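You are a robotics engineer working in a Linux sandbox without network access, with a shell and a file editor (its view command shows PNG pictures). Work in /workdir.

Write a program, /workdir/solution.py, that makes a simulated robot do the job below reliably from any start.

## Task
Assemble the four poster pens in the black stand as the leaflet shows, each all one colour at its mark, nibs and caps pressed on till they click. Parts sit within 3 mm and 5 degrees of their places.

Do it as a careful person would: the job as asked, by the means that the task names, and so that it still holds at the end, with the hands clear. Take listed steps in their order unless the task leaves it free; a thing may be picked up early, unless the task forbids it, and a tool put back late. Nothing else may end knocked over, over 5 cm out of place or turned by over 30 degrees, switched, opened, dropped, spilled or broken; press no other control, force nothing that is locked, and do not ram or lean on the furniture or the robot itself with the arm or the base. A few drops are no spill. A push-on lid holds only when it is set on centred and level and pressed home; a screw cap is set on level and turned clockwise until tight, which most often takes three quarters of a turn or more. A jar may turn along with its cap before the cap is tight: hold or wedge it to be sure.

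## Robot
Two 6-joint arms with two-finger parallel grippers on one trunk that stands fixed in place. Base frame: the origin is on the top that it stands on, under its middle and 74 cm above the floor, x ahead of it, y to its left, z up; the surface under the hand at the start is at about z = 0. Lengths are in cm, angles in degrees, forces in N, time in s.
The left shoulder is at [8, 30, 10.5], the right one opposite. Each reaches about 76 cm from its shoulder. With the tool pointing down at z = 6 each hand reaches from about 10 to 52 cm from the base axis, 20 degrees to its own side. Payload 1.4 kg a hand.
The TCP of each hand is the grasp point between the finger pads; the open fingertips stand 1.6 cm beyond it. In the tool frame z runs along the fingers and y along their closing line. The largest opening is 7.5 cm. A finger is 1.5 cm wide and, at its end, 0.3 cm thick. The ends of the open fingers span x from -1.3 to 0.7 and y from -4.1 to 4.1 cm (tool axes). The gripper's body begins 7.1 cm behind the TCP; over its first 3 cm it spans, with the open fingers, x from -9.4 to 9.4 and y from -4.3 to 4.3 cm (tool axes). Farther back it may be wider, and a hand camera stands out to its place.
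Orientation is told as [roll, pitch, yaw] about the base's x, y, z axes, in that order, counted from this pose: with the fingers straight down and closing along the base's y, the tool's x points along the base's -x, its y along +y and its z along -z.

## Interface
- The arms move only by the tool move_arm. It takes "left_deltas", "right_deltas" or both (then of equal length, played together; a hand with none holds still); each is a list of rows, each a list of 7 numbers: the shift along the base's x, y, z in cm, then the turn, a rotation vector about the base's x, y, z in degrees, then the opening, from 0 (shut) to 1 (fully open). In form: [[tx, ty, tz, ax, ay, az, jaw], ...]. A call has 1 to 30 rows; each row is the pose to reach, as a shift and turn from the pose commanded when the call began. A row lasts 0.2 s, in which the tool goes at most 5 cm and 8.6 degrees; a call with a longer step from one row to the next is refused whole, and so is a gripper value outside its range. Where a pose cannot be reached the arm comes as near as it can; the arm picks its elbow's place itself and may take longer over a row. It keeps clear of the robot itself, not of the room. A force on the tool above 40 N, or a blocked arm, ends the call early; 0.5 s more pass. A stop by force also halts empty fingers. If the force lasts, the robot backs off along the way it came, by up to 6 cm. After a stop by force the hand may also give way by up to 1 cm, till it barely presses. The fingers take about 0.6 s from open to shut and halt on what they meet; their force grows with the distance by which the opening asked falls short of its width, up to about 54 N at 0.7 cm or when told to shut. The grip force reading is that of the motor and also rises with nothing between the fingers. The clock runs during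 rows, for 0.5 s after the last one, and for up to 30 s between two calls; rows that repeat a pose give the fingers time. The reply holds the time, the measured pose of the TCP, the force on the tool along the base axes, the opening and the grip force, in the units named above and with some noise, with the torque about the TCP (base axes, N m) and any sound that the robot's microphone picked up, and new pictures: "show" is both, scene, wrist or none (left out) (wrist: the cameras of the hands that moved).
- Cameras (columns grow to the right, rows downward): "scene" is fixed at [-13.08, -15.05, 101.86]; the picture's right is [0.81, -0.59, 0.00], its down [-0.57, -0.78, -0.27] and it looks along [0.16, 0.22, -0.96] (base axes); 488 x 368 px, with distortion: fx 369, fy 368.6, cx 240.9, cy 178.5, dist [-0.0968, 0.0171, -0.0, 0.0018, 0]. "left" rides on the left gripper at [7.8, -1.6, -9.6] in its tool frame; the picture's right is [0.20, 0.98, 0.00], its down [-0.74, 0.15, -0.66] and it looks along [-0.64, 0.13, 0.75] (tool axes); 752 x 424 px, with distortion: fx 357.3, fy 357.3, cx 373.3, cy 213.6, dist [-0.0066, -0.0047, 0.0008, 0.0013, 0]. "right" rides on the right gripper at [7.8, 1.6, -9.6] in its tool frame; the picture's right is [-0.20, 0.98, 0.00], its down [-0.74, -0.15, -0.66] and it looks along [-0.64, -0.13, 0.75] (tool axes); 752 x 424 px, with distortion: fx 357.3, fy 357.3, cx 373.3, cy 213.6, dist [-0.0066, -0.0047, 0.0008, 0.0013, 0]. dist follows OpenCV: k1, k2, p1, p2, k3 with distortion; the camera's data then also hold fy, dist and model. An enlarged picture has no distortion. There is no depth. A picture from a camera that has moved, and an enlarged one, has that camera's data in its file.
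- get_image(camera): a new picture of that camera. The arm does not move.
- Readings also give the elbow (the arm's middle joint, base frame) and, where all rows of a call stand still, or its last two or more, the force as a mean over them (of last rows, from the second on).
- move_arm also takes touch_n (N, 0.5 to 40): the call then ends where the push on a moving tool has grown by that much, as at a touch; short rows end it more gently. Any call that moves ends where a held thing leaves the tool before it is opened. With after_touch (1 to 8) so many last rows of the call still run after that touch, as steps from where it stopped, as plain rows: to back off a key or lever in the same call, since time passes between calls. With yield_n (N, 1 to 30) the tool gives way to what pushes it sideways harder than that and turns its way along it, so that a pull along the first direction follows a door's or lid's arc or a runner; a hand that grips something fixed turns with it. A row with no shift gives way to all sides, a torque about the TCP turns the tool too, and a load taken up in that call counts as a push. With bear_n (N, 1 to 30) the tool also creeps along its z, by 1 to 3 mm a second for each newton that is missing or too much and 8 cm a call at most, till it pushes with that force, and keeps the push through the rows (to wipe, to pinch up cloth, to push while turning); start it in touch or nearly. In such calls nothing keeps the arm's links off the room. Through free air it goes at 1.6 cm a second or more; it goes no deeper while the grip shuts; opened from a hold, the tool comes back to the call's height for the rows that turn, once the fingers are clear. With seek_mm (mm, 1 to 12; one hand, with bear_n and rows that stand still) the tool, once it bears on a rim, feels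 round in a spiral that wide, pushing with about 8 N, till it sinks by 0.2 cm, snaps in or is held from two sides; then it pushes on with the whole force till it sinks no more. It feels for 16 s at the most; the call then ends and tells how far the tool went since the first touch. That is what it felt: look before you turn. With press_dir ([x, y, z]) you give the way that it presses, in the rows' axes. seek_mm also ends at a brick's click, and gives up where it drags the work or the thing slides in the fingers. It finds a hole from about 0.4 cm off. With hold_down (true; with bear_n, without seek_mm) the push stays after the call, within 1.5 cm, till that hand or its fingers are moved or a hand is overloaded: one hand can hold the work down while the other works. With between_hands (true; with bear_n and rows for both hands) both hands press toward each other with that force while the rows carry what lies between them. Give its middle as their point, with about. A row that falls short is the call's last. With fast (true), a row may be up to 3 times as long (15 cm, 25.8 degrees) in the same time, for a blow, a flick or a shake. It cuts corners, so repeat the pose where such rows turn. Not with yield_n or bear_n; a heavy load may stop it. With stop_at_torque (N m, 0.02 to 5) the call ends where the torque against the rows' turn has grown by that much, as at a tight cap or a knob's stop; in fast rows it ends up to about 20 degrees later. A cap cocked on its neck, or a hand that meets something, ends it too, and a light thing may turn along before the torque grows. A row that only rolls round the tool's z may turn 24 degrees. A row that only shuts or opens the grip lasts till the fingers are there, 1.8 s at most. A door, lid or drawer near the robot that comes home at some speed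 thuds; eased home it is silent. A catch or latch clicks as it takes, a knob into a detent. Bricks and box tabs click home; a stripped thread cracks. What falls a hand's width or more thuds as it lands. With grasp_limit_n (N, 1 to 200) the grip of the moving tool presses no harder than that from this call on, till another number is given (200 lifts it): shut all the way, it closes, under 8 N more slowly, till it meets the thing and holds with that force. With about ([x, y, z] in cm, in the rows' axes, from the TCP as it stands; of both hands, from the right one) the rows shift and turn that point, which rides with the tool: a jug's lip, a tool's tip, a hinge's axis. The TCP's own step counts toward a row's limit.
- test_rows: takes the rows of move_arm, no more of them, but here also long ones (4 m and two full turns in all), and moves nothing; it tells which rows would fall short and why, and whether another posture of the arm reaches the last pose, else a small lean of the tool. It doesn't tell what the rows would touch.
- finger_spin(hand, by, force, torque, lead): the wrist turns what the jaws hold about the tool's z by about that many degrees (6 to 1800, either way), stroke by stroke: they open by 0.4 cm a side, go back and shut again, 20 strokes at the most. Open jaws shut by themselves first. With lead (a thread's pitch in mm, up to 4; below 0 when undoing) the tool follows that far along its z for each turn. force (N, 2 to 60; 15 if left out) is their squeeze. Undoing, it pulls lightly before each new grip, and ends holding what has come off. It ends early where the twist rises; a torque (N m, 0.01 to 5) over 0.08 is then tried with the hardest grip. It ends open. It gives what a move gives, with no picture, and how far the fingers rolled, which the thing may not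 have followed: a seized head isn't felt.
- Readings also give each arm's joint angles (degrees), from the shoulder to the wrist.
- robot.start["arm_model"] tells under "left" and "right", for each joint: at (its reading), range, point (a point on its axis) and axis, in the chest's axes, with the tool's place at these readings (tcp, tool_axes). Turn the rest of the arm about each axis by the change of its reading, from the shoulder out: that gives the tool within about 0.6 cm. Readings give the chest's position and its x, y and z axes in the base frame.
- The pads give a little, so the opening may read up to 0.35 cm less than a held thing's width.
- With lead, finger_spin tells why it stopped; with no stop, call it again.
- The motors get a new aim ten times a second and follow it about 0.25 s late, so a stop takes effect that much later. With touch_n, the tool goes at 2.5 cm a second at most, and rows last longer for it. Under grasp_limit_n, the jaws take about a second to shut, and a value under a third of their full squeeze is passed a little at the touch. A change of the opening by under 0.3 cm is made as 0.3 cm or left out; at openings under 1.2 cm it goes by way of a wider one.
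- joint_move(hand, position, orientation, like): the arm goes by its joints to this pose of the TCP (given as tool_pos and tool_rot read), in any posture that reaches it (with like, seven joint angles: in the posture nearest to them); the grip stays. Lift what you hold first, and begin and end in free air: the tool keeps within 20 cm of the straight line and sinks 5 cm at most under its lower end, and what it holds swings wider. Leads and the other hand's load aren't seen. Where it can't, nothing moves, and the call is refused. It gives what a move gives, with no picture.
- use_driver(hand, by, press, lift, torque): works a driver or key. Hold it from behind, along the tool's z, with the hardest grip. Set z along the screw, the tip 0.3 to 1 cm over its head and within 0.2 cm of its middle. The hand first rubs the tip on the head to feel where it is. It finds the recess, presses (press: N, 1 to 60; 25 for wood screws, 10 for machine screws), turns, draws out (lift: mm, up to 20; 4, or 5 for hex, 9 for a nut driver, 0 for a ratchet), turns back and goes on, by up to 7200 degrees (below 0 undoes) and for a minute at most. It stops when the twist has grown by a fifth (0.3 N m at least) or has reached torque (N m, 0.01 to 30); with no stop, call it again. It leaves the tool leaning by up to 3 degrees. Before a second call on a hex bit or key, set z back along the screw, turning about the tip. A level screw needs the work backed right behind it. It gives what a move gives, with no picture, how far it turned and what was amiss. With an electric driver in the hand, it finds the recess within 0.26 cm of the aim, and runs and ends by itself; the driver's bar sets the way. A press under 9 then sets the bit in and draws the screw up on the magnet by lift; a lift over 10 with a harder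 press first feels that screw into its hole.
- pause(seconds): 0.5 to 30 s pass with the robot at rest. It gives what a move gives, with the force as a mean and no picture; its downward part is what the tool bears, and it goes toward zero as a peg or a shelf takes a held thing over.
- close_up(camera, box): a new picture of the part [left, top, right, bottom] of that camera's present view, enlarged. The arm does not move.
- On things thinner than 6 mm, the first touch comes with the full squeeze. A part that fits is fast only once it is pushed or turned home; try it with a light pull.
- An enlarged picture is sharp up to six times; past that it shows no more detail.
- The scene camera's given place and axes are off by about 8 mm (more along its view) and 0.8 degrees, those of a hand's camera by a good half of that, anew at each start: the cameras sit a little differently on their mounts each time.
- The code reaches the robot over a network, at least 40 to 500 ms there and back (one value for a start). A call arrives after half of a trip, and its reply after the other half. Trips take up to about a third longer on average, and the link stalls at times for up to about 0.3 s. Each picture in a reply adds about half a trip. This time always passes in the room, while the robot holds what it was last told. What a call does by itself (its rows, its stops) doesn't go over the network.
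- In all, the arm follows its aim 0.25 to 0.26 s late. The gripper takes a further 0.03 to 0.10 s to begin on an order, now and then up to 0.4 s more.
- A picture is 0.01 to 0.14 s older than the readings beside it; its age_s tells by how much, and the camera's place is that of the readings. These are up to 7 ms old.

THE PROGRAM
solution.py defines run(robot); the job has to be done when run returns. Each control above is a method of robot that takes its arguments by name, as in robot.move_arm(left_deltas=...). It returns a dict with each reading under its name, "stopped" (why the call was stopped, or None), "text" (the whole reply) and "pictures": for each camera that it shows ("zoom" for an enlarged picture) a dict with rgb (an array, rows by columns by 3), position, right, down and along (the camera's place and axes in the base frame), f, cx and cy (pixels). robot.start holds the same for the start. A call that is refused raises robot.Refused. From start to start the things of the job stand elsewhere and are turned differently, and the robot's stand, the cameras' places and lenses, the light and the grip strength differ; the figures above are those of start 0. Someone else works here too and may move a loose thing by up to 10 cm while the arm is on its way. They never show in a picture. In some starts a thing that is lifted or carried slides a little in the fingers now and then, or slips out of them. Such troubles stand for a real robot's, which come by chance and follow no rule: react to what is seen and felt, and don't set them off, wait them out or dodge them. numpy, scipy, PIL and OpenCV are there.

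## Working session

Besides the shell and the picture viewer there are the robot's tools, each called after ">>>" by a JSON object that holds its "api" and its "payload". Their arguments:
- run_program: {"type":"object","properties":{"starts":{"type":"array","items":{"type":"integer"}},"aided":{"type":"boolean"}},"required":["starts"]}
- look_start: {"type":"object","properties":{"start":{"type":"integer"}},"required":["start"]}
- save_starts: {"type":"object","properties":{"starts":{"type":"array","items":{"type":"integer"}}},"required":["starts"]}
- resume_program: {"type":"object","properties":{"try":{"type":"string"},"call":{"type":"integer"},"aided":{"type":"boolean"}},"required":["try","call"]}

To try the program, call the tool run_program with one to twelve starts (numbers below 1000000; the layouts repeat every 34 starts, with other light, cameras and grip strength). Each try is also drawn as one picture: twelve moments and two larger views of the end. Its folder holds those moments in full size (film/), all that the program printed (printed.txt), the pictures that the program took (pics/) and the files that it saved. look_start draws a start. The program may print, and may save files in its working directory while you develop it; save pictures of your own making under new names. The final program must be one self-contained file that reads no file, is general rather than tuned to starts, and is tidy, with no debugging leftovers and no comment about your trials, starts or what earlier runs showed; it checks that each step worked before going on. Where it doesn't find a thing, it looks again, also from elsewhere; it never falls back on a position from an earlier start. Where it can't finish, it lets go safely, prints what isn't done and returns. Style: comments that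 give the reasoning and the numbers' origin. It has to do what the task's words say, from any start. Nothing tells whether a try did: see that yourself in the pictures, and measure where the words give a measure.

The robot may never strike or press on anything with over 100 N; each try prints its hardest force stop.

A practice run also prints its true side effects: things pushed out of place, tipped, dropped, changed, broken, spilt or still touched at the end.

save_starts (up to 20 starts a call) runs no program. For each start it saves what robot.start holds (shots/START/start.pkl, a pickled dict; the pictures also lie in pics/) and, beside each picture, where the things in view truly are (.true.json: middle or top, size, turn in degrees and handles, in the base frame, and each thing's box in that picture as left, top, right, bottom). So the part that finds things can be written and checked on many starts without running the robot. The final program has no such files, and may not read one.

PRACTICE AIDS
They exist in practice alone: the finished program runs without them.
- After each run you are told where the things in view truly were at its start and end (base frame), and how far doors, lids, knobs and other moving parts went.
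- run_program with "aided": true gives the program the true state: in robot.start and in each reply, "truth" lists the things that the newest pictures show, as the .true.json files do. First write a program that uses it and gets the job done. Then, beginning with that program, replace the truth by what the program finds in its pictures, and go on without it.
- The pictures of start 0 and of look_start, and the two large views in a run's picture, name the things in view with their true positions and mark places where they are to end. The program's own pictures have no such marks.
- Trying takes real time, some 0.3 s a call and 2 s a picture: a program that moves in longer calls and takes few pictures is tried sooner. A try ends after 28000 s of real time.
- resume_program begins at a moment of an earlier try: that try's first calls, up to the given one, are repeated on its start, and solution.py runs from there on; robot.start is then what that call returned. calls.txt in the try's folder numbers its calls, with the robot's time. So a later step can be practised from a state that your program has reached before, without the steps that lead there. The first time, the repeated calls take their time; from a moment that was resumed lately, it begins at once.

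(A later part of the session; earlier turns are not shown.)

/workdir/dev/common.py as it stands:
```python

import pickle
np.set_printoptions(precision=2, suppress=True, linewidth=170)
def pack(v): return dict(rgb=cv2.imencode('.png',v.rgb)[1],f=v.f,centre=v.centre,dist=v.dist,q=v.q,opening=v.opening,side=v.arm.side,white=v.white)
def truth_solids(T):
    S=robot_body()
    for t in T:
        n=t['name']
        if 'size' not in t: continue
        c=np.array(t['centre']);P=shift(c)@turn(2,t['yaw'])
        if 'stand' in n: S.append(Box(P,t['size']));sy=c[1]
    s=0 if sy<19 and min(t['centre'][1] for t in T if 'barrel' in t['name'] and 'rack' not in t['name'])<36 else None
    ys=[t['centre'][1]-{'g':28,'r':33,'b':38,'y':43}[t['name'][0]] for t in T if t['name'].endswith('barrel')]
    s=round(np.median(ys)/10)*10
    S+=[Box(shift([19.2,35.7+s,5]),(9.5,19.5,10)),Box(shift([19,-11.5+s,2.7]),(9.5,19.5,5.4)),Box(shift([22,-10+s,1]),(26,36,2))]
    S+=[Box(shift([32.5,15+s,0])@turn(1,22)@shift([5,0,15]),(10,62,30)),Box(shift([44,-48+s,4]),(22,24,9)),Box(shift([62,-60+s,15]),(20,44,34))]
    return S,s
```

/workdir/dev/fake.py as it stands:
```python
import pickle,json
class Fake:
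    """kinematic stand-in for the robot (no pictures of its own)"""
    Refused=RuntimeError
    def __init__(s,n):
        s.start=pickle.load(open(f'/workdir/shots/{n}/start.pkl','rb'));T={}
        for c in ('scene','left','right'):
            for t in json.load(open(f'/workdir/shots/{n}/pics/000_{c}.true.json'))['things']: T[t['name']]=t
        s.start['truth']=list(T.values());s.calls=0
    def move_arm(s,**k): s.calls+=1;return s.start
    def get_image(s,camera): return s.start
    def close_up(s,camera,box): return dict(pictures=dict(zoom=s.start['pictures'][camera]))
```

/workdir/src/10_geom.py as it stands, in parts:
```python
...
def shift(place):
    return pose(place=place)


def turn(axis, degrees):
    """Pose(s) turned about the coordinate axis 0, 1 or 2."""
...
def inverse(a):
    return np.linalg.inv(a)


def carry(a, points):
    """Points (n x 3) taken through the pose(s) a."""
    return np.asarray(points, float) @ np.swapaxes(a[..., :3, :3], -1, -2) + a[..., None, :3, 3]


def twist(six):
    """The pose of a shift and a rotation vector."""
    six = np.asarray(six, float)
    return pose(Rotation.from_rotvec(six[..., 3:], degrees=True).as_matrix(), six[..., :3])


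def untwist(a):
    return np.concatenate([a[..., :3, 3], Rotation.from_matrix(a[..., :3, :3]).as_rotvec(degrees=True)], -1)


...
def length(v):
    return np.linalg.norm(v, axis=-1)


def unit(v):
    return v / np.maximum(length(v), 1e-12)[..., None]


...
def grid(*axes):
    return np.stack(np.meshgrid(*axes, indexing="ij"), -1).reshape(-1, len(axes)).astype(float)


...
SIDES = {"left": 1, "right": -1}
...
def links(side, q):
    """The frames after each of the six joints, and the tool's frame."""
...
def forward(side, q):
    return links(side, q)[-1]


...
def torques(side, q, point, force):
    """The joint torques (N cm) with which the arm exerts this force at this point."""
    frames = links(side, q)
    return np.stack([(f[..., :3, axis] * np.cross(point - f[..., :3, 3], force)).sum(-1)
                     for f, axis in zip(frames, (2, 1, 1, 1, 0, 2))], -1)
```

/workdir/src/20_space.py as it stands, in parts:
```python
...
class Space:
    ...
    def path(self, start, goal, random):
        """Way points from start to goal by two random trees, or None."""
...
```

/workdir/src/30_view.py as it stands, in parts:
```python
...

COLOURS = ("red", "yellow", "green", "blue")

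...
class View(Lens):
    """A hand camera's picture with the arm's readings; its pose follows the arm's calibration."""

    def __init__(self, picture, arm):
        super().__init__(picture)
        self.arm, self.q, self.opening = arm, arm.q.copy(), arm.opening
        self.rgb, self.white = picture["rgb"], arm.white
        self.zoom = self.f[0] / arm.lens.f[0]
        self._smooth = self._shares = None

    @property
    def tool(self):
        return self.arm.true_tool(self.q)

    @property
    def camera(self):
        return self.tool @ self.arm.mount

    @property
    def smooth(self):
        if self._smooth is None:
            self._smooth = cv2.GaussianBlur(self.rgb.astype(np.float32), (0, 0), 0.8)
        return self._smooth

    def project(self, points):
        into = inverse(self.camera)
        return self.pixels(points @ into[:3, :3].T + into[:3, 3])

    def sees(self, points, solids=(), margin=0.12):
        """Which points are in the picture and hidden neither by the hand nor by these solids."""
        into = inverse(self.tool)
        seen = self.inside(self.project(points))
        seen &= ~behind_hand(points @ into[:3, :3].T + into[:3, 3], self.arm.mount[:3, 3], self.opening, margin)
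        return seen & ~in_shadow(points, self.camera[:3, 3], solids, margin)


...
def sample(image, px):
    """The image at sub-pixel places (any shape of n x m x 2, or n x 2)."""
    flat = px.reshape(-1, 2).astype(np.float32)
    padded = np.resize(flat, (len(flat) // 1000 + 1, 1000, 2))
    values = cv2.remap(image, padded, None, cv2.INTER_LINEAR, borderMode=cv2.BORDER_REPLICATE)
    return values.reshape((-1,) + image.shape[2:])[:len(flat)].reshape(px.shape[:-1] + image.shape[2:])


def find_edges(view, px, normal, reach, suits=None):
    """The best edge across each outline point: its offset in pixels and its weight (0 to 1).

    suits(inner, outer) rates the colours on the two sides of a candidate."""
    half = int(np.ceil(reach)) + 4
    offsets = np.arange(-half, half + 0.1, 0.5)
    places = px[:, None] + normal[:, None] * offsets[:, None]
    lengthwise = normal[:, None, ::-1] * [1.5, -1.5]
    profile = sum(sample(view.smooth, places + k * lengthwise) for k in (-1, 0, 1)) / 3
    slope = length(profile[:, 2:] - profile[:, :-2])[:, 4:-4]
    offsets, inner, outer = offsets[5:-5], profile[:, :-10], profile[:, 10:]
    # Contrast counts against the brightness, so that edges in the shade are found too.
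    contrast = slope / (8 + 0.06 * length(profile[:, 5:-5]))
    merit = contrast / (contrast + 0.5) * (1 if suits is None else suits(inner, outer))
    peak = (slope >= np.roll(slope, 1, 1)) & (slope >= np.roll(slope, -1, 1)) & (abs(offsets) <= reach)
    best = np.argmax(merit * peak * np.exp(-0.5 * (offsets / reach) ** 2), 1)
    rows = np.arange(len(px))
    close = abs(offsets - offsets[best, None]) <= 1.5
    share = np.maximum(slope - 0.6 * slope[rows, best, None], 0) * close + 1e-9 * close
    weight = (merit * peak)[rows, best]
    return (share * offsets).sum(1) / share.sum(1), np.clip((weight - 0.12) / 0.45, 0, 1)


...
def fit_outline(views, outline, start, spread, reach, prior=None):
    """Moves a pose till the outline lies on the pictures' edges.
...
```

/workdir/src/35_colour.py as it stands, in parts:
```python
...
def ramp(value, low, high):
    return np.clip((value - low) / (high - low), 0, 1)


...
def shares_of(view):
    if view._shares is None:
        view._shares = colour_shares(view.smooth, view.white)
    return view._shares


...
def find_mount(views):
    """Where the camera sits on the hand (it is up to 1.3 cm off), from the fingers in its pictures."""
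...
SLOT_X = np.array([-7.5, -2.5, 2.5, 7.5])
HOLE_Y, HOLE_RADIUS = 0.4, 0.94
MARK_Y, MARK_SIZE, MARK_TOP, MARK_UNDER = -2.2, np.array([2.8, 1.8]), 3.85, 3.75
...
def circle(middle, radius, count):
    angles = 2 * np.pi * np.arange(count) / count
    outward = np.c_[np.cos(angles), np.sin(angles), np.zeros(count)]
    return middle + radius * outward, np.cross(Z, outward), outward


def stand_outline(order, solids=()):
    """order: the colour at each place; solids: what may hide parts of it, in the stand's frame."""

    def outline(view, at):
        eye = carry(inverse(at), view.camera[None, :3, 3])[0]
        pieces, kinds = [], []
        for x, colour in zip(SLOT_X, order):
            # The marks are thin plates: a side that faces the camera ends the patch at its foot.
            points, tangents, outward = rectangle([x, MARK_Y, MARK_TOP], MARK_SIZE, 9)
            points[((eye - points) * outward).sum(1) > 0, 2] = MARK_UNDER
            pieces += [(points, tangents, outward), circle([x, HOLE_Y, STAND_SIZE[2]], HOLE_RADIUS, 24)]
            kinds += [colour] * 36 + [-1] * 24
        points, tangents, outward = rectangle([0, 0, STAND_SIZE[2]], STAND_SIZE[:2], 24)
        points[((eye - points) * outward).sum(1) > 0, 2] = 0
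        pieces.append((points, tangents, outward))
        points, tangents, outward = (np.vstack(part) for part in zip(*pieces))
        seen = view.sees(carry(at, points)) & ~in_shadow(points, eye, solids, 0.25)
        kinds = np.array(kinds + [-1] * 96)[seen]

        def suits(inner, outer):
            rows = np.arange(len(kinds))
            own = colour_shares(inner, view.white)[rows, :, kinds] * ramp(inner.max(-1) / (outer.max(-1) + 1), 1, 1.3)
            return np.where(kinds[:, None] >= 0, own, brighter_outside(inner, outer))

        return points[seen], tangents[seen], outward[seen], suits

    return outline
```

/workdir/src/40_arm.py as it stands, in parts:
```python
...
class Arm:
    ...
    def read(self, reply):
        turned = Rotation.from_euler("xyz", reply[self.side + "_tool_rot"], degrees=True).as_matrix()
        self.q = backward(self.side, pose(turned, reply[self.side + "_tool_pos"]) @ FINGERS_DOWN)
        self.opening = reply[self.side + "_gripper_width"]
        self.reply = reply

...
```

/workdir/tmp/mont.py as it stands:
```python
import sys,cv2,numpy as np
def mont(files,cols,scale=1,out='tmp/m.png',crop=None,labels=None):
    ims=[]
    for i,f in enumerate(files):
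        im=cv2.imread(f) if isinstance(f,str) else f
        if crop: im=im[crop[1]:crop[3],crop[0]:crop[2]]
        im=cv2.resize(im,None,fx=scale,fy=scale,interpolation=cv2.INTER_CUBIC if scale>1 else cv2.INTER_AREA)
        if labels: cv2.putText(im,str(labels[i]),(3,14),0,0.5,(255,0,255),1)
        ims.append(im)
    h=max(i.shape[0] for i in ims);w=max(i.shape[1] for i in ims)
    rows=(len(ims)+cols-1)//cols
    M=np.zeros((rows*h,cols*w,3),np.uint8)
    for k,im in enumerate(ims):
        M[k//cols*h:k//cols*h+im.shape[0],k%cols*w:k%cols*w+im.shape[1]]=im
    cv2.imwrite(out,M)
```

>>> {"api": "run_program", "payload": {"starts": [17,21,4], "aided": true}}

```text
start 17: the program ran to its end; ended at 157 s after 107 calls; force stops 0; side effects: none; picture: runs/009_start17/film.png
truly, at the start (base frame, cm): iron pen stand middle [15.5, 12.7, 1.9], turned -150.0 degrees; red pen barrel middle [21.6, 33.0, 5.2], turned -90.0 degrees; red ink core middle [16.4, 38.0, 4.6], turned -90.0 degrees; yellow pen barrel middle [21.6, 43.0, 5.2], turned -90.0 degrees; yellow ink core middle [16.4, 28.0, 4.6], turned -90.0 degrees; green pen barrel middle [21.6, 28.0, 5.2], turned -90.0 degrees; blue pen barrel middle [21.6, 38.0, 5.2], turned -90.0 degrees; blue ink core middle [16.4, 33.0, 4.6], turned -90.0 degrees; red pen nib middle [12.3, -19.6, 0.7], turned -138.0 degrees; red pen cap middle [21.6, -4.0, 3.4], turned -90.0 degrees; yellow pen nib middle [16.4, -9.0, 2.7], turned -90.0 degrees; yellow pen cap middle [21.6, -14.0, 3.4], turned -90.0 degrees; green pen nib middle [16.4, -4.0, 2.7], turned -90.0 degrees; green pen cap middle [21.6, -19.0, 3.4], turned -90.0 degrees; blue pen nib middle [16.4, -14.0, 2.7], turned -90.0 degrees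; blue pen cap middle [21.6, -9.0, 3.4], turned -90.0 degrees
truly, at the end (base frame, cm): iron pen stand middle [15.5, 12.7, 1.9], turned -150.0 degrees; red pen barrel middle [21.6, 33.0, 5.2], turned -90.0 degrees; red ink core middle [16.4, 38.0, 4.6], turned -90.0 degrees; yellow pen barrel middle [21.6, 43.0, 5.2], turned -90.0 degrees; yellow ink core middle [16.4, 28.0, 4.6], turned -90.0 degrees; green pen barrel middle [21.6, 28.0, 5.2], turned -90.0 degrees; green ink core middle [16.4, 43.0, 4.6], turned -90.0 degrees; blue pen barrel middle [21.6, 38.0, 5.2], turned -90.0 degrees; blue ink core middle [16.4, 33.0, 4.6], turned -90.0 degrees; red pen nib middle [12.3, -19.6, 0.7], turned -138.0 degrees; red pen cap middle [21.6, -4.0, 3.4], turned -90.0 degrees; yellow pen nib middle [16.4, -9.0, 2.7], turned -90.0 degrees; yellow pen cap middle [21.6, -14.0, 3.4], turned -90.0 degrees; green pen nib middle [16.4, -4.0, 2.7], turned -90.0 degrees; green pen cap middle [21.6, -19.0, 3.4], turned -90.0 degrees; blue pen nib middle [16.4, -14.0, 2.7], turned -90.0 degrees
left [ 0.13 -0.11  1.1   0.29 -0.02  0.06] 0.8717105263157895
right [-0.71  0.34  0.17  0.08  0.18 -0.21] 0.8914473684210527
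left 844 [-114.3   -41.95  101.6    63.54  -38.25 -113.97] [-16.73   9.92 139.02  83.99  39.15 113.84]
right 852 [  33.47  -41.77   53.27   12.74  -37.6  -113.7 ] [111.68  41.22 140.36  83.96  43.48 113.92]

start 21: the program ran to its end; ended at 182 s after 108 calls; force stops 0; side effects: none; picture: runs/009_start21/film.png
truly, at the start (base frame, cm): iron pen stand middle [22.5, 32.2, 1.9], turned 3.0 degrees; red pen barrel middle [21.6, 53.0, 5.2], turned -90.0 degrees; red ink core middle [16.4, 58.0, 4.6], turned -90.0 degrees; yellow pen barrel middle [21.6, 63.0, 5.2], turned -90.0 degrees; green pen barrel middle [21.6, 48.0, 5.2], turned -90.0 degrees; green ink core middle [16.4, 63.0, 4.6], turned -90.0 degrees; blue pen barrel middle [21.6, 58.0, 5.2], turned -90.0 degrees; blue ink core middle [16.4, 53.0, 4.6], turned -90.0 degrees; red pen nib middle [13.1, -0.2, 1.3], turned -146.0 degrees; red pen cap middle [21.6, 16.0, 3.4], turned -90.0 degrees; yellow pen nib middle [16.4, 11.0, 2.7], turned -90.0 degrees; yellow pen cap middle [21.6, 6.0, 3.4], turned -90.0 degrees; green pen nib middle [11.9, 15.5, 0.7], turned 61.0 degrees; green pen cap middle [33.4, 1.8, 1.0], turned 179.0 degrees; blue pen nib middle [16.4, 6.0, 2.7], turned -90.0 degrees; blue pen cap middle [21.6, 11.0, 3.4], turned -90.0 degrees
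truly, at the end (base frame, cm): iron pen stand middle [22.5, 32.2, 1.9], turned 3.0 degrees; red pen barrel middle [21.6, 53.0, 5.2], turned -90.0 degrees; red ink core middle [16.4, 58.0, 4.6], turned -90.0 degrees; yellow pen barrel middle [21.6, 63.0, 5.2], turned -90.0 degrees; yellow ink core middle [16.4, 48.0, 4.6], turned -90.0 degrees; green pen barrel middle [21.6, 48.0, 5.2], turned -90.0 degrees; green ink core middle [16.4, 63.0, 4.6], turned -90.0 degrees; blue pen barrel middle [21.6, 58.0, 5.2], turned -90.0 degrees; blue ink core middle [16.4, 53.0, 4.6], turned -90.0 degrees; red pen nib middle [13.1, -0.2, 1.3], turned -146.0 degrees; red pen cap middle [21.6, 16.0, 3.4], turned -90.0 degrees; yellow pen nib middle [16.4, 11.0, 2.7], turned -90.0 degrees; yellow pen cap middle [21.6, 6.0, 3.4], turned -90.0 degrees; green pen nib middle [11.9, 15.5, 0.7], turned 61.0 degrees; green pen cap middle [33.4, 1.8, 1.0], turned 179.0 degrees; blue pen nib middle [16.4, 6.0, 2.7], turned -90.0 degrees
left [ 0.46  0.09  0.21 -0.21  0.31 -0.35] 0.8618421052631579
right [ 0.21 -0.1   0.75  0.36  0.36 -0.06] 0.7796052631578947
left 696 [ -50.3   -42.05  109.88   66.99  -39.37 -112.92] [ 63.01   3.23 141.57  83.98  40.54 113.97]
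right 512 [ 28.85 -27.71  29.52  15.32 -35.7  -88.86] [101.52  57.6  115.37  83.97  43.44 113.26]

start 4: the program ran to its end; ended at 184 s after 107 calls; force stops 0; side effects: none; picture: runs/009_start4/film.png
truly, at the start (base frame, cm): iron pen stand middle [24.0, 11.9, 1.9], turned 79.0 degrees; red pen barrel middle [21.6, 33.0, 5.2], turned -90.0 degrees; red ink core middle [16.4, 38.0, 4.6], turned -90.0 degrees; yellow pen barrel middle [21.6, 43.0, 5.2], turned -90.0 degrees; green pen barrel middle [21.6, 28.0, 5.2], turned -90.0 degrees; green ink core middle [16.4, 43.0, 4.6], turned -90.0 degrees; blue pen barrel middle [21.6, 38.0, 5.2], turned -90.0 degrees; blue ink core middle [16.4, 33.0, 4.6], turned -90.0 degrees; red pen nib middle [16.4, -19.0, 2.7], turned -90.0 degrees; red pen cap middle [21.6, -4.0, 3.4], turned -90.0 degrees; yellow pen nib middle [16.4, -9.0, 2.7], turned -90.0 degrees; yellow pen cap middle [21.6, -14.0, 3.4], turned -90.0 degrees; green pen nib middle [16.4, -4.0, 2.7], turned -90.0 degrees; green pen cap middle [23.6, -23.2, 1.0], turned -96.0 degrees; blue pen cap middle [21.6, -9.0, 3.4], turned -90.0 degrees; barrel rack middle [19.0, 35.5, 1.2], turned -90.0 degrees
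truly, at the end (base frame, cm): iron pen stand middle [24.0, 11.9, 1.9], turned 79.0 degrees; red pen barrel middle [21.6, 33.0, 5.2], turned -90.0 degrees; red ink core middle [16.4, 38.0, 4.6], turned -90.0 degrees; yellow pen barrel middle [21.6, 43.0, 5.2], turned -90.0 degrees; yellow ink core middle [16.4, 28.0, 4.6], turned -90.0 degrees; green pen barrel middle [21.6, 28.0, 5.2], turned -90.0 degrees; green ink core middle [16.4, 43.0, 4.6], turned -90.0 degrees; blue pen barrel middle [21.6, 38.0, 5.2], turned -90.0 degrees; blue ink core middle [16.4, 33.0, 4.6], turned -90.0 degrees; red pen nib middle [16.4, -19.0, 2.7], turned -90.0 degrees; red pen cap middle [21.6, -4.0, 3.4], turned -90.0 degrees; yellow pen nib middle [16.4, -9.0, 2.7], turned -90.0 degrees; yellow pen cap middle [21.6, -14.0, 3.4], turned -90.0 degrees; green pen nib middle [16.4, -4.0, 2.7], turned -90.0 degrees; green pen cap middle [23.6, -23.2, 1.0], turned -96.0 degrees; blue pen cap middle [21.6, -9.0, 3.4], turned -90.0 degrees
left [-0.07 -0.05  0.53  0.47 -0.15  0.4 ] 0.8289473684210527
right [-0.62  0.18  0.24  0.15  0.5  -0.27] 0.7993421052631579
left 966 [-101.37  -42.04   88.05   41.97  -40.55 -113.7 ] [  1.02  19.35 145.34  83.99  41.26 113.65]
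right 992 [  29.66  -39.85   47.41   12.59  -41.13 -113.78] [ 99.24  43.2  140.49  83.95  44.32 113.31]
```

```bash
cd /workdir; python3 - <<'E'
s=open('src/35_colour.py').read()
s=s.replace('''def stand_outline(order, solids=()):
    """order: the colour at each place; solids: what may hide parts of it, in the stand's frame."""
''','''def stand_outline(solids=()):
    """solids: what may hide parts of the stand, in its frame."""
''').replace("for x, colour in zip(SLOT_X, order):","for colour, x in enumerate(SLOT_X):")
s+='''
def blobs(view, least=25):
    """For each colour, the middles and areas of its patches in the picture."""
    found = []
    for colour in range(4):
        _, _, stats, middles = cv2.connectedComponentsWithStats((shares_of(view)[..., colour] > 0.5).astype(np.uint8))
        big = [k for k in np.argsort(-stats[:, 4]) if k and stats[k, 4] >= least][:12]
        found.append(middles[big])
    return found


def on_plane(view, px, height):
    """The points at this height that lie behind these pixels (the slight distortion is ignored)."""
    rays = np.c_[(px - view.centre) / view.f, np.ones(len(px))] @ view.camera[:3, :3].T
    eye = view.camera[:3, 3]
    return eye + rays * ((height - eye[2]) / np.minimum(rays[:, 2], -1e-3))[:, None]


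def find_stand(view):
    """Looks for the stand anywhere in a picture, even before the arm is calibrated."""
    spots = [on_plane(view, px, MARK_TOP) for px in blobs(view)]
    on_mark = np.vstack([grid([x - 0.9, x, x + 0.9], [MARK_Y - 0.4, MARK_Y + 0.4], [0]) for x in SLOT_X])
    black = np.vstack([grid([-5, 0, 5], [MARK_Y, HOLE_Y, 2.4], [0]), grid(SLOT_X, [HOLE_Y, 2.4], [0])])
    grey = np.median(view.smooth.max(-1))
    best, best_score = None, 0.6
    for i, j in itertools.combinations(range(4), 2):
        for a, b in itertools.product(spots[i], spots[j]):
            # An arm that is 2 cm off in height makes things look up to a fifth larger or smaller.
            scale = length(b - a) / (SLOT_X[j] - SLOT_X[i])
            if not 0.78 < scale < 1.3:
                continue
            heading = turn(2, np.degrees(np.arctan2(*(b - a)[1::-1])))
            places = carry(shift(a) @ heading, scale * (np.vstack([on_mark, black]) - [SLOT_X[i], MARK_Y, 0]))
            seen, px = view.sees(places), view.project(places)
            match = sample(shares_of(view), px[:24])[np.arange(24), np.repeat(range(4), 6)] * seen[:24]
            dark = ramp(sample(view.smooth, px[24:]).max(-1) / grey, 1.0, 0.8)[seen[24:]]
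            score = match.sum() / max(seen[:24].sum(), 20) * dark.sum() / max(len(dark), 8)
            if score > best_score:
                # Undo the scale by sliding the stand along the line of sight.
                eye, middle = view.camera[:3, 3], carry(shift(a) @ heading, [[-scale * SLOT_X[i], -scale * MARK_Y, 0]])[0]
                best, best_score = shift(eye + (middle - eye) / scale - MARK_TOP * Z) @ heading, score
    if best is None:
        return None
    fit = fit_outline([view], stand_outline(), best, [1.5] * 3 + [5] * 3, 0.7)
    return fit if fit.found > 0.5 and fit.count > 120 else None

'''
open('src/35_colour.py','w').write(s)
E
cat > dev/ana.py <<'E'
import glob,sys,time,json
exec(''.join(open(f).read() for f in sorted(glob.glob('/workdir/src/*.py')))+open('/workdir/dev/common.py').read())
sys.path[:0]=['/workdir/tmp','/workdir/dev']
from mont import mont
import fake
def unpack(d,arms):
    a=arms[d['side']];a.q=d['q'];a.opening=d['opening'];a.white=d['white']
    return View(dict(rgb=cv2.imdecode(d['rgb'],1),f=d['f'][0],fy=d['f'][1],cx=d['centre'][0],cy=d['centre'][1],dist=d['dist']),a)
def draw(v,pts,im=None,col=(255,0,255)):
    im=v.rgb[...,::-1].copy() if im is None else im
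    if len(pts):
      for u in v.project(pts): cv2.circle(im,tuple((u*16).round().astype(int)),14,col,-1,cv2.LINE_AA,4)
    return im
E
cat > tmp/t.py <<'E'
exec(open('dev/ana.py').read())
ALL={}
for n in (17,21,4):
    D=pickle.load(open(f'runs/009_start{n}/cal.pkl','rb'));arms={h:Arm(fake.Fake(n),h) for h in SIDES}
    st=[t for t in D['truth'] if 'stand' in t['name']][0];S=shift(np.array(st['centre'])*[1,1,0])@turn(2,st['yaw'])
    for F in D['fingers']:
        V=[unpack(d,arms) for d in F];V[0].arm.mount,_=find_mount(V)
    obs=[];o=[]
    for P,cmd,dq in D['views']:
        V=[unpack(d,arms) for d in P];f=find_stand(V[-1]) or find_stand(V[0])
        if f is None: o.append('--');continue
        f=fit_outline(V,stand_outline(),f.pose,[2]*3+[6]*3,0.15);o.append('%d'%(f.found*100))
        obs.append(dict(side=V[0].arm.side,q=V[0].q,cs=inverse(V[0].camera)@f.pose,cov=f.covariance,mount=V[0].arm.mount,cmd=cmd,dq=dq))
    print(n,' '.join(o));ALL[n]=(S,obs)
pickle.dump(ALL,open('tmp/obs.pkl','wb'))
E
time python3 tmp/t.py
cat > tmp/t2.py <<'E'
exec(open('dev/ana.py').read())
ALL=pickle.load(open('tmp/obs.pkl','rb'))
def grav(side,q):
    f=links(side,q);pts=[(carry(f[1],[[0,0,13]])[0],1.5,2),(carry(f[2],[[-2,0,12]])[0],1.0,3),(carry(f[3],[[3,0,-6]])[0],.45,4),(carry(f[5],[[0,0,-6]])[0],1.0,6)]
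    return sum(torques(side,q,p,np.array([0,0,9.81*m]))*(np.arange(6)<k) for p,m,k in pts)/100
for n,(S,obs) in ALL.items():
  for h in SIDES:
    O=[o for o in obs if o['side']==h];Q=np.array([o['q'] for o in O]);G=np.array([grav(h,q) for q in Q]);DQ=np.sign([o['dq'] for o in O])
    print(n,h,len(O),'sd',np.median([np.sqrt(np.diag(o['cov'])) for o in O],0))
    for name,use in [('off',0),('off+sag',1),('off+sag+signG',2),('off+sag+dir',3)]:
        def err(x):
            dq=x[:6]+(G*x[18:24] if use else 0)+(np.tanh(G*10)*x[24:30] if use==2 else DQ*x[24:30] if use==3 else 0)
            cam=forward(h,Q+dq)@O[0]['mount']@twist(x[6:12]);St=S@twist(x[12:18])
            return untwist(inverse(cam@np.array([o['cs'] for o in O]))@St)
        def res(x):
            e=err(x);return np.r_[np.concatenate([np.linalg.solve(np.linalg.cholesky(o['cov']+np.diag([.03,.03,.03,.1,.1,.1])**2),v) for o,v in zip(O,e)]),x[:6]/5,x[6:12]/[.1,.1,.1,.3,.3,.3],x[12:18]/[.1,.1,.05,.1,.1,.4],x[18:24]/2,x[24:]/1]
        r=least_squares(res,np.zeros(30),loss='soft_l1',f_scale=2);x=r.x
        print('  %-14s'%name,'rms',np.sqrt((err(x)**2).mean(0)),'off',x[:6],*([x[18:24]] if use==1 else [x[24:]] if use else []))
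        if use==1: print('        mount',x[6:12],'stand',x[12:18])
E
python3 tmp/t2.py
```

```text
17 95 98 96 92 93 99 94 97 100 89 88 -- 85 88 90 97 98 97 85 93 92 96 86 92 84 97 94 88 89 91 83 92 97 96 88 88 77 87 88 90
21 88 81 -- 93 85 91 86 100 94 89 90 96 80 96 93 89 -- 96 -- 91 94 95 92 93 92 96 97 -- 95 94 -- 98 97 81 97 97 87 88 93 96
4 94 95 98 92 93 95 86 96 93 90 94 89 92 91 87 92 -- -- 95 94 94 92 94 89 84 89 81 89 88 97 95 93 87 95 89 84 98 96 88 96
17 left 19 sd [0.03 0.05 0.04 0.41 0.21 0.15]
  off            rms [0.05 0.06 0.04 0.47 0.2  0.19] off [-3.45  0.35 -0.45 -3.14  2.32  0.8 ]
  off+sag        rms [0.06 0.05 0.04 0.47 0.19 0.2 ] off [-3.41  0.1  -0.02 -3.47  2.31  0.75] [-0.   -0.01  0.02 -0.2   0.33  0.  ]
        mount [ 0.    0.05 -0.12 -0.31  0.04  0.04] stand [-0.19  0.63 -0.   -0.6  -0.61 -2.86]
  off+sag+signG  rms [0.04 0.05 0.03 0.48 0.17 0.2 ] off [-3.41 -0.15  0.63 -3.86  2.33  0.86] [-0.   -0.02 -0.03 -0.18 -0.21  0.  ]
  off+sag+dir    rms [0.03 0.06 0.03 0.5  0.18 0.19] off [-3.42  0.29  0.39 -3.7   2.32  0.8 ] [-0.12  0.1   0.1  -0.01 -0.03  0.02]
17 right 20 sd [0.02 0.05 0.03 0.37 0.2  0.2 ]
  off            rms [0.13 0.12 0.11 0.27 0.22 0.26] off [-0.61  0.21  0.37 -0.67  2.   -3.1 ]
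  off+sag        rms [0.13 0.12 0.1  0.26 0.25 0.26] off [-0.61 -0.32  0.41 -0.58  1.99 -3.17] [ 0.   -0.04 -0.03 -0.13 -0.39  0.  ]
        mount [ 0.02  0.06 -0.09 -0.3   0.01 -0.03] stand [-0.23 -0.27 -0.01 -0.22 -0.24  0.05]
  off+sag+signG  rms [0.13 0.11 0.1  0.27 0.26 0.27] off [-0.61 -0.33  0.5  -0.65  2.   -3.16] [-0.    0.01 -0.02 -0.01 -0.19  0.  ]
  off+sag+dir    rms [0.12 0.08 0.09 0.28 0.25 0.23] off [-0.59 -0.28  0.18 -0.63  2.01 -3.24] [-0.12 -0.03 -0.    0.02 -0.   -0.06]
21 left 17 sd [0.02 0.03 0.02 0.39 0.23 0.12]
  off            rms [0.08 0.12 0.07 1.46 0.32 0.19] off [-0.8  -0.14 -0.06  1.85  0.45 -2.65]
  off+sag        rms [0.08 0.11 0.07 1.49 0.35 0.2 ] off [-0.79 -0.36  2.51  0.86  0.48 -2.74] [-0.    0.09  0.34 -0.76  0.53  0.  ]
        mount [ 0.02  0.01 -0.1  -0.27  0.05  0.02] stand [-0.76  0.16  0.02 -0.26  0.32 -0.98]
  off+sag+signG  rms [0.07 0.11 0.07 1.49 0.34 0.2 ] off [-0.81 -0.38  2.6   0.76  0.5  -2.74] [-0.   -0.01 -0.1  -0.15 -0.    0.  ]
  off+sag+dir    rms [0.07 0.11 0.06 1.49 0.36 0.19] off [-0.84 -0.23  1.71  0.84  0.5  -2.75] [-0.18 -0.04  0.01 -0.01 -0.05 -0.  ]
21 right 18 sd [0.03 0.06 0.04 0.23 0.14 0.22]
  off            rms [0.14 0.15 0.11 0.18 0.27 0.38] off [ 0.73  0.49 -0.33 -2.86  0.02 -4.06]
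  off+sag        rms [0.13 0.13 0.08 0.15 0.29 0.34] off [ 0.68 -0.14 -1.07 -2.45  0.03 -4.08] [-0.   -0.04 -0.1  -0.36 -0.95  0.  ]
        mount [ 0.09 -0.22 -0.01 -0.35 -0.07 -0.28] stand [ 0.1   0.34  0.02 -0.55  0.22  0.85]
  off+sag+signG  rms [0.12 0.12 0.08 0.15 0.29 0.31] off [ 0.68 -0.41 -0.57 -2.54 -0.02 -4.14] [-0.    0.02  0.02  0.1  -0.29  0.  ]
  off+sag+dir    rms [0.11 0.12 0.08 0.14 0.26 0.31] off [ 0.66 -0.13 -0.63 -2.81  0.09 -4.07] [-0.11  0.01  0.02  0.02 -0.03 -0.02]
4 left 18 sd [0.02 0.03 0.03 0.43 0.19 0.15]
  off            rms [0.13 0.14 0.09 0.54 0.38 0.19] off [ 1.25  0.05  0.24  2.71 -0.55  1.02]
  off+sag        rms [0.12 0.13 0.08 0.5  0.25 0.18] off [ 1.27 -0.2   1.59  2.1  -0.55  0.97] [ 0.   -0.02  0.18 -0.77 -0.55  0.  ]
        mount [ 0.    0.01 -0.04 -0.16  0.02  0.01] stand [ 0.08  1.1  -0.01  0.08  0.14  0.4 ]
  off+sag+signG  rms [0.12 0.12 0.08 0.5  0.25 0.19] off [ 1.34 -0.12  1.23  2.1  -0.56  1.01] [ 0.    0.05 -0.05 -0.11 -0.15  0.  ]
  off+sag+dir    rms [0.12 0.11 0.08 0.49 0.24 0.2 ] off [ 1.27 -0.11  1.3   2.23 -0.54  0.99] [-0.12  0.01 -0.01 -0.04 -0.01 -0.03]
4 right 20 sd [0.04 0.04 0.04 0.33 0.16 0.11]
  off            rms [0.21 0.13 0.15 0.31 0.24 0.26] off [-0.31  0.56  0.09 -0.65  1.3   2.54]
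  off+sag        rms [0.2  0.14 0.13 0.35 0.24 0.25] off [-0.31  0.   -0.1  -0.66  1.29  2.56] [-0.   -0.05 -0.05 -0.16  0.02  0.  ]
        mount [ 0.01  0.07 -0.11 -0.13  0.19  0.13] stand [ 0.03 -0.01 -0.01  0.07 -0.06 -0.02]
  off+sag+signG  rms [0.2  0.13 0.13 0.35 0.24 0.25] off [-0.31 -0.04 -0.02 -0.56  1.29  2.55] [ 0.    0.    0.    0.13 -0.09  0.  ]
  off+sag+dir    rms [0.2  0.13 0.13 0.33 0.24 0.23] off [-0.29  0.01  0.44 -0.75  1.29  2.45] [-0.07  0.02  0.04  0.02  0.04 -0.03]
real	0m33.681s
user	0m32.429s
sys	0m2.219s
```

```bash
cd /workdir; cat > tmp/t3.py <<'E'
exec(open('dev/ana.py').read())
sets=[]
for n in (17,21,4):
    D=pickle.load(open(f'runs/009_start{n}/cal.pkl','rb'));arms={h:Arm(fake.Fake(n),h) for h in SIDES}
    for P,cmd,dq in D['views']:
        V=[unpack(d,arms) for d in P];f=find_stand(V[-1])
        if f is not None:
            f=fit_outline(V[-1:],stand_outline(),f.pose,[2]*3+[6]*3,0.15);V[-1]._shares=None;V[-1].rgb=None
            if f.found>.85: sets.append([V[-1],f.pose])
def setg(g):
    global STAND_SIZE,HOLE_Y,HOLE_RADIUS,MARK_Y,MARK_SIZE,MARK_TOP,MARK_UNDER
    STAND_SIZE=g[:3];HOLE_Y,HOLE_RADIUS,MARK_Y=g[3:6];MARK_SIZE=g[6:8];MARK_TOP,MARK_UNDER=g[2]+g[8:10]
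g=np.array([20,7.2,3.7,.4,.94,-2.2,2.8,1.8,.15,.05])
for it in range(3):
    H=np.zeros((10,10));b=np.zeros(10);rs=[]
    for s in sets:
        v,at=s;setg(g);at=s[1]=fit_outline([v],stand_outline(),at,[2]*3+[6]*3,0.03).pose
        P,T,O,suits=stand_outline()(v,at);px=v.project(carry(at,P));n=unit(v.project(carry(at,P+.01*T))-px)[:,::-1]*[1,-1];n*=np.sign(((v.project(carry(at,P+.01*O))-px)*n).sum(1))[:,None]
        m,w=find_edges(v,px,n,2.5,suits);J=[]
        try:
            for k in range(10):
                setg(g+1e-5*np.eye(10)[k]);J.append(((v.project(carry(at,stand_outline()(v,at)[0]))-px)*n).sum(1)/1e-5)
        except ValueError: continue
        for k in range(6): J.append(((v.project(carry(at@twist(1e-4*np.eye(6)[k]),P))-px)*n).sum(1)/1e-4)
        J=np.array(J).T;w=w/(1+(m/.7)**2)**2;A=(J.T*w)@J;c=(J.T*w)@m;K=A[:10,10:]@np.linalg.inv(A[10:,10:]);H+=A[:10,:10]-K@A[10:,:10];b+=c[:10]-K@c[10:];rs.append(np.median(abs(m)))
    g=g+np.linalg.solve(H,b);print(len(rs),np.round(g,3).tolist(),np.mean(rs))
E
time python3 tmp/t3.py
```

```text
93 [19.947, 7.164, 3.687, 0.406, 0.933, -2.193, 2.796, 1.804, 0.152, 0.098] 0.24137316062715378
93 [19.934, 7.153, 3.676, 0.408, 0.931, -2.191, 2.797, 1.808, 0.153, 0.122] 0.1794380012715559
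93 [19.93, 7.148, 3.669, 0.409, 0.931, -2.189, 2.797, 1.808, 0.155, 0.132] 0.16250342166055576
real	0m44.836s
user	0m43.710s
sys	0m1.936s
```

```bash
cd /workdir; python3 - <<'E'
s=open('src/30_view.py').read()
s=s.replace('''    def project(self, points):''','''    @property
    def light(self):
        """The picture in linear light, where blur spreads an edge evenly to both sides."""
        if self._light is None:
            self._light = cv2.GaussianBlur(np.float32(np.arange(256) ** GAMMA)[self.rgb], (0, 0), 0.8)
        return self._light

    def project(self, points):''').replace("self._smooth = self._shares = None","self._smooth = self._light = self._shares = None")
s=s.replace('''    profile = sum(sample(view.smooth, places + k * lengthwise) for k in (-1, 0, 1)) / 3
''','''    light = sum(sample(view.light, places + k * lengthwise) for k in (-1, 0, 1)) / 3
    profile = light ** (1 / GAMMA)
''').replace('''    close = abs(offsets - offsets[best, None]) <= 1.5
    share = np.maximum(slope - 0.6 * slope[rows, best, None], 0) * close + 1e-9 * close
''','''    close = abs(offsets - offsets[best, None]) <= 2.5
    rise = (light[:, 2:] - light[:, :-2])[:, 4:-4]
    slope = (rise * unit(rise[rows, best, None])).sum(-1) * close
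    share = np.maximum(slope - 0.6 * slope.max(1, keepdims=True), 0) + 1e-9 * close
''').replace('COLOURS = (','GAMMA = 2.2\nCOLOURS = (')
open('src/30_view.py','w').write(s)
E
sed -i 's/V\[-1\]._shares=None;V\[-1\].rgb=None/V[-1]._shares=V[-1]._smooth=V[-1].rgb=None/; s/range(3):/range(7):/; s/g=np.array(\[20,7.2,3.7,.4,.94,-2.2,2.8,1.8,.15,.05\])/g=np.array([20,7.2,3.7,.4,.94,-2.2,2.8,1.8,.14,.12])/' tmp/t3.py; time python3 tmp/t3.py
```

```text
57 [19.963, 7.174, 3.698, 0.405, 0.947, -2.194, 2.776, 1.784, 0.146, 0.127] 0.18979793980712026
57 [19.954, 7.166, 3.697, 0.407, 0.949, -2.192, 2.773, 1.782, 0.147, 0.132] 0.14298276154384623
57 [19.952, 7.163, 3.695, 0.408, 0.949, -2.191, 2.772, 1.782, 0.147, 0.134] 0.13810851353877976
57 [19.951, 7.162, 3.694, 0.408, 0.949, -2.19, 2.772, 1.782, 0.147, 0.134] 0.13774132895127206
57 [19.951, 7.161, 3.693, 0.408, 0.949, -2.19, 2.772, 1.782, 0.147, 0.134] 0.13778854724808737
57 [19.951, 7.161, 3.691, 0.408, 0.949, -2.19, 2.772, 1.782, 0.147, 0.134] 0.13746007772439883
57 [19.951, 7.161, 3.691, 0.408, 0.949, -2.19, 2.772, 1.782, 0.147, 0.134] 0.13740712817008505
real	0m59.316s
user	0m58.482s
sys	0m1.609s
```

```bash
cd /workdir && ls -la . src dev tmp | head -100 && wc -l src/*.py dev/*.py
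```

```text
.:
total 76
drwxr-xr-x 10 agent agent  4096 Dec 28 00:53 .
drwxr-xr-x 22 root  root   4096 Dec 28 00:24 ..
drwxr-xr-x  2 agent agent  4096 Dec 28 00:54 __pycache__
drwxr-xr-x  2 agent agent  4096 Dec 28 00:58 dev
drwxr-xr-x  2 agent agent  4096 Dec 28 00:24 pics
drwxr-xr-x 11 agent agent  4096 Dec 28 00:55 runs
drwxr-xr-x 36 agent agent  4096 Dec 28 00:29 shots
-rw-r--r--  1 agent agent 35077 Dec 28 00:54 solution.py
drwxr-xr-x  2 agent agent  4096 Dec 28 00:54 src
drwxr-xr-x  3 agent agent  4096 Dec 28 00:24 start0
drwxr-xr-x  2 agent agent  4096 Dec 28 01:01 tmp

dev:
total 48
drwxr-xr-x  2 agent agent 4096 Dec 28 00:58 .
drwxr-xr-x 10 agent agent 4096 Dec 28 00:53 ..
-rw-r--r--  1 agent agent  674 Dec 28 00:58 ana.py
-rw-r--r--  1 agent agent 4521 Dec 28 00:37 base.py
-rw-r--r--  1 agent agent 1011 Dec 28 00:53 common.py
-rw-r--r--  1 agent agent 1301 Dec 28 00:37 e1.py
-rw-r--r--  1 agent agent 1833 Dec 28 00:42 e2.py
-rw-r--r--  1 agent agent 1894 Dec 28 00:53 e3.py
-rw-r--r--  1 agent agent  616 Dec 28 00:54 fake.py
-rwxr-xr-x  1 agent agent  106 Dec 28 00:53 mk.sh
-rw-r--r--  1 agent agent 2930 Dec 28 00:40 off.py

src:
total 56
drwxr-xr-x  2 agent agent 4096 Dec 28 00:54 .
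drwxr-xr-x 10 agent agent 4096 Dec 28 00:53 ..
-rw-r--r--  1 agent agent 5891 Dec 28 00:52 10_geom.py
-rw-r--r--  1 agent agent 8244 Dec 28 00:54 20_space.py
-rw-r--r--  1 agent agent 9459 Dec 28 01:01 30_view.py
-rw-r--r--  1 agent agent 8596 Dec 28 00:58 35_colour.py
-rw-r--r--  1 agent agent 3000 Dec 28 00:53 40_arm.py

tmp:
total 31588
drwxr-xr-x  2 agent agent     4096 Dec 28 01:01 .
drwxr-xr-x 10 agent agent     4096 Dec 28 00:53 ..
-rw-r--r--  1 agent agent 24703603 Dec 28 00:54 cal.pkl
-rw-r--r--  1 agent agent     3709 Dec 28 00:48 fing.py
-rw-r--r--  1 agent agent      426 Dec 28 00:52 hs.py
-rw-r--r--  1 agent agent     3144 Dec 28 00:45 hull.py
-rw-r--r--  1 agent agent     1229 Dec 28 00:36 k.py
-rw-r--r--  1 agent agent  2236985 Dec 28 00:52 m1.png
-rw-r--r--  1 agent agent  2430396 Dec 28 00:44 m2.png
-rw-r--r--  1 agent agent  2837612 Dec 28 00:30 m3.png
-rw-r--r--  1 agent agent      731 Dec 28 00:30 mont.py
-rw-r--r--  1 agent agent    85577 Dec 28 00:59 obs.pkl
-rw-r--r--  1 agent agent      859 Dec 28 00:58 t.py
-rw-r--r--  1 agent agent     1528 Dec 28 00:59 t2.py
-rw-r--r--  1 agent agent     1676 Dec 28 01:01 t3.py
  149 src/10_geom.py
  168 src/20_space.py
  191 src/30_view.py
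  170 src/35_colour.py
   67 src/40_arm.py
   13 dev/ana.py
   79 dev/base.py
   17 dev/common.py
   25 dev/e1.py
   34 dev/e2.py
   31 dev/e3.py
   12 dev/fake.py
   53 dev/off.py
 1009 total
```

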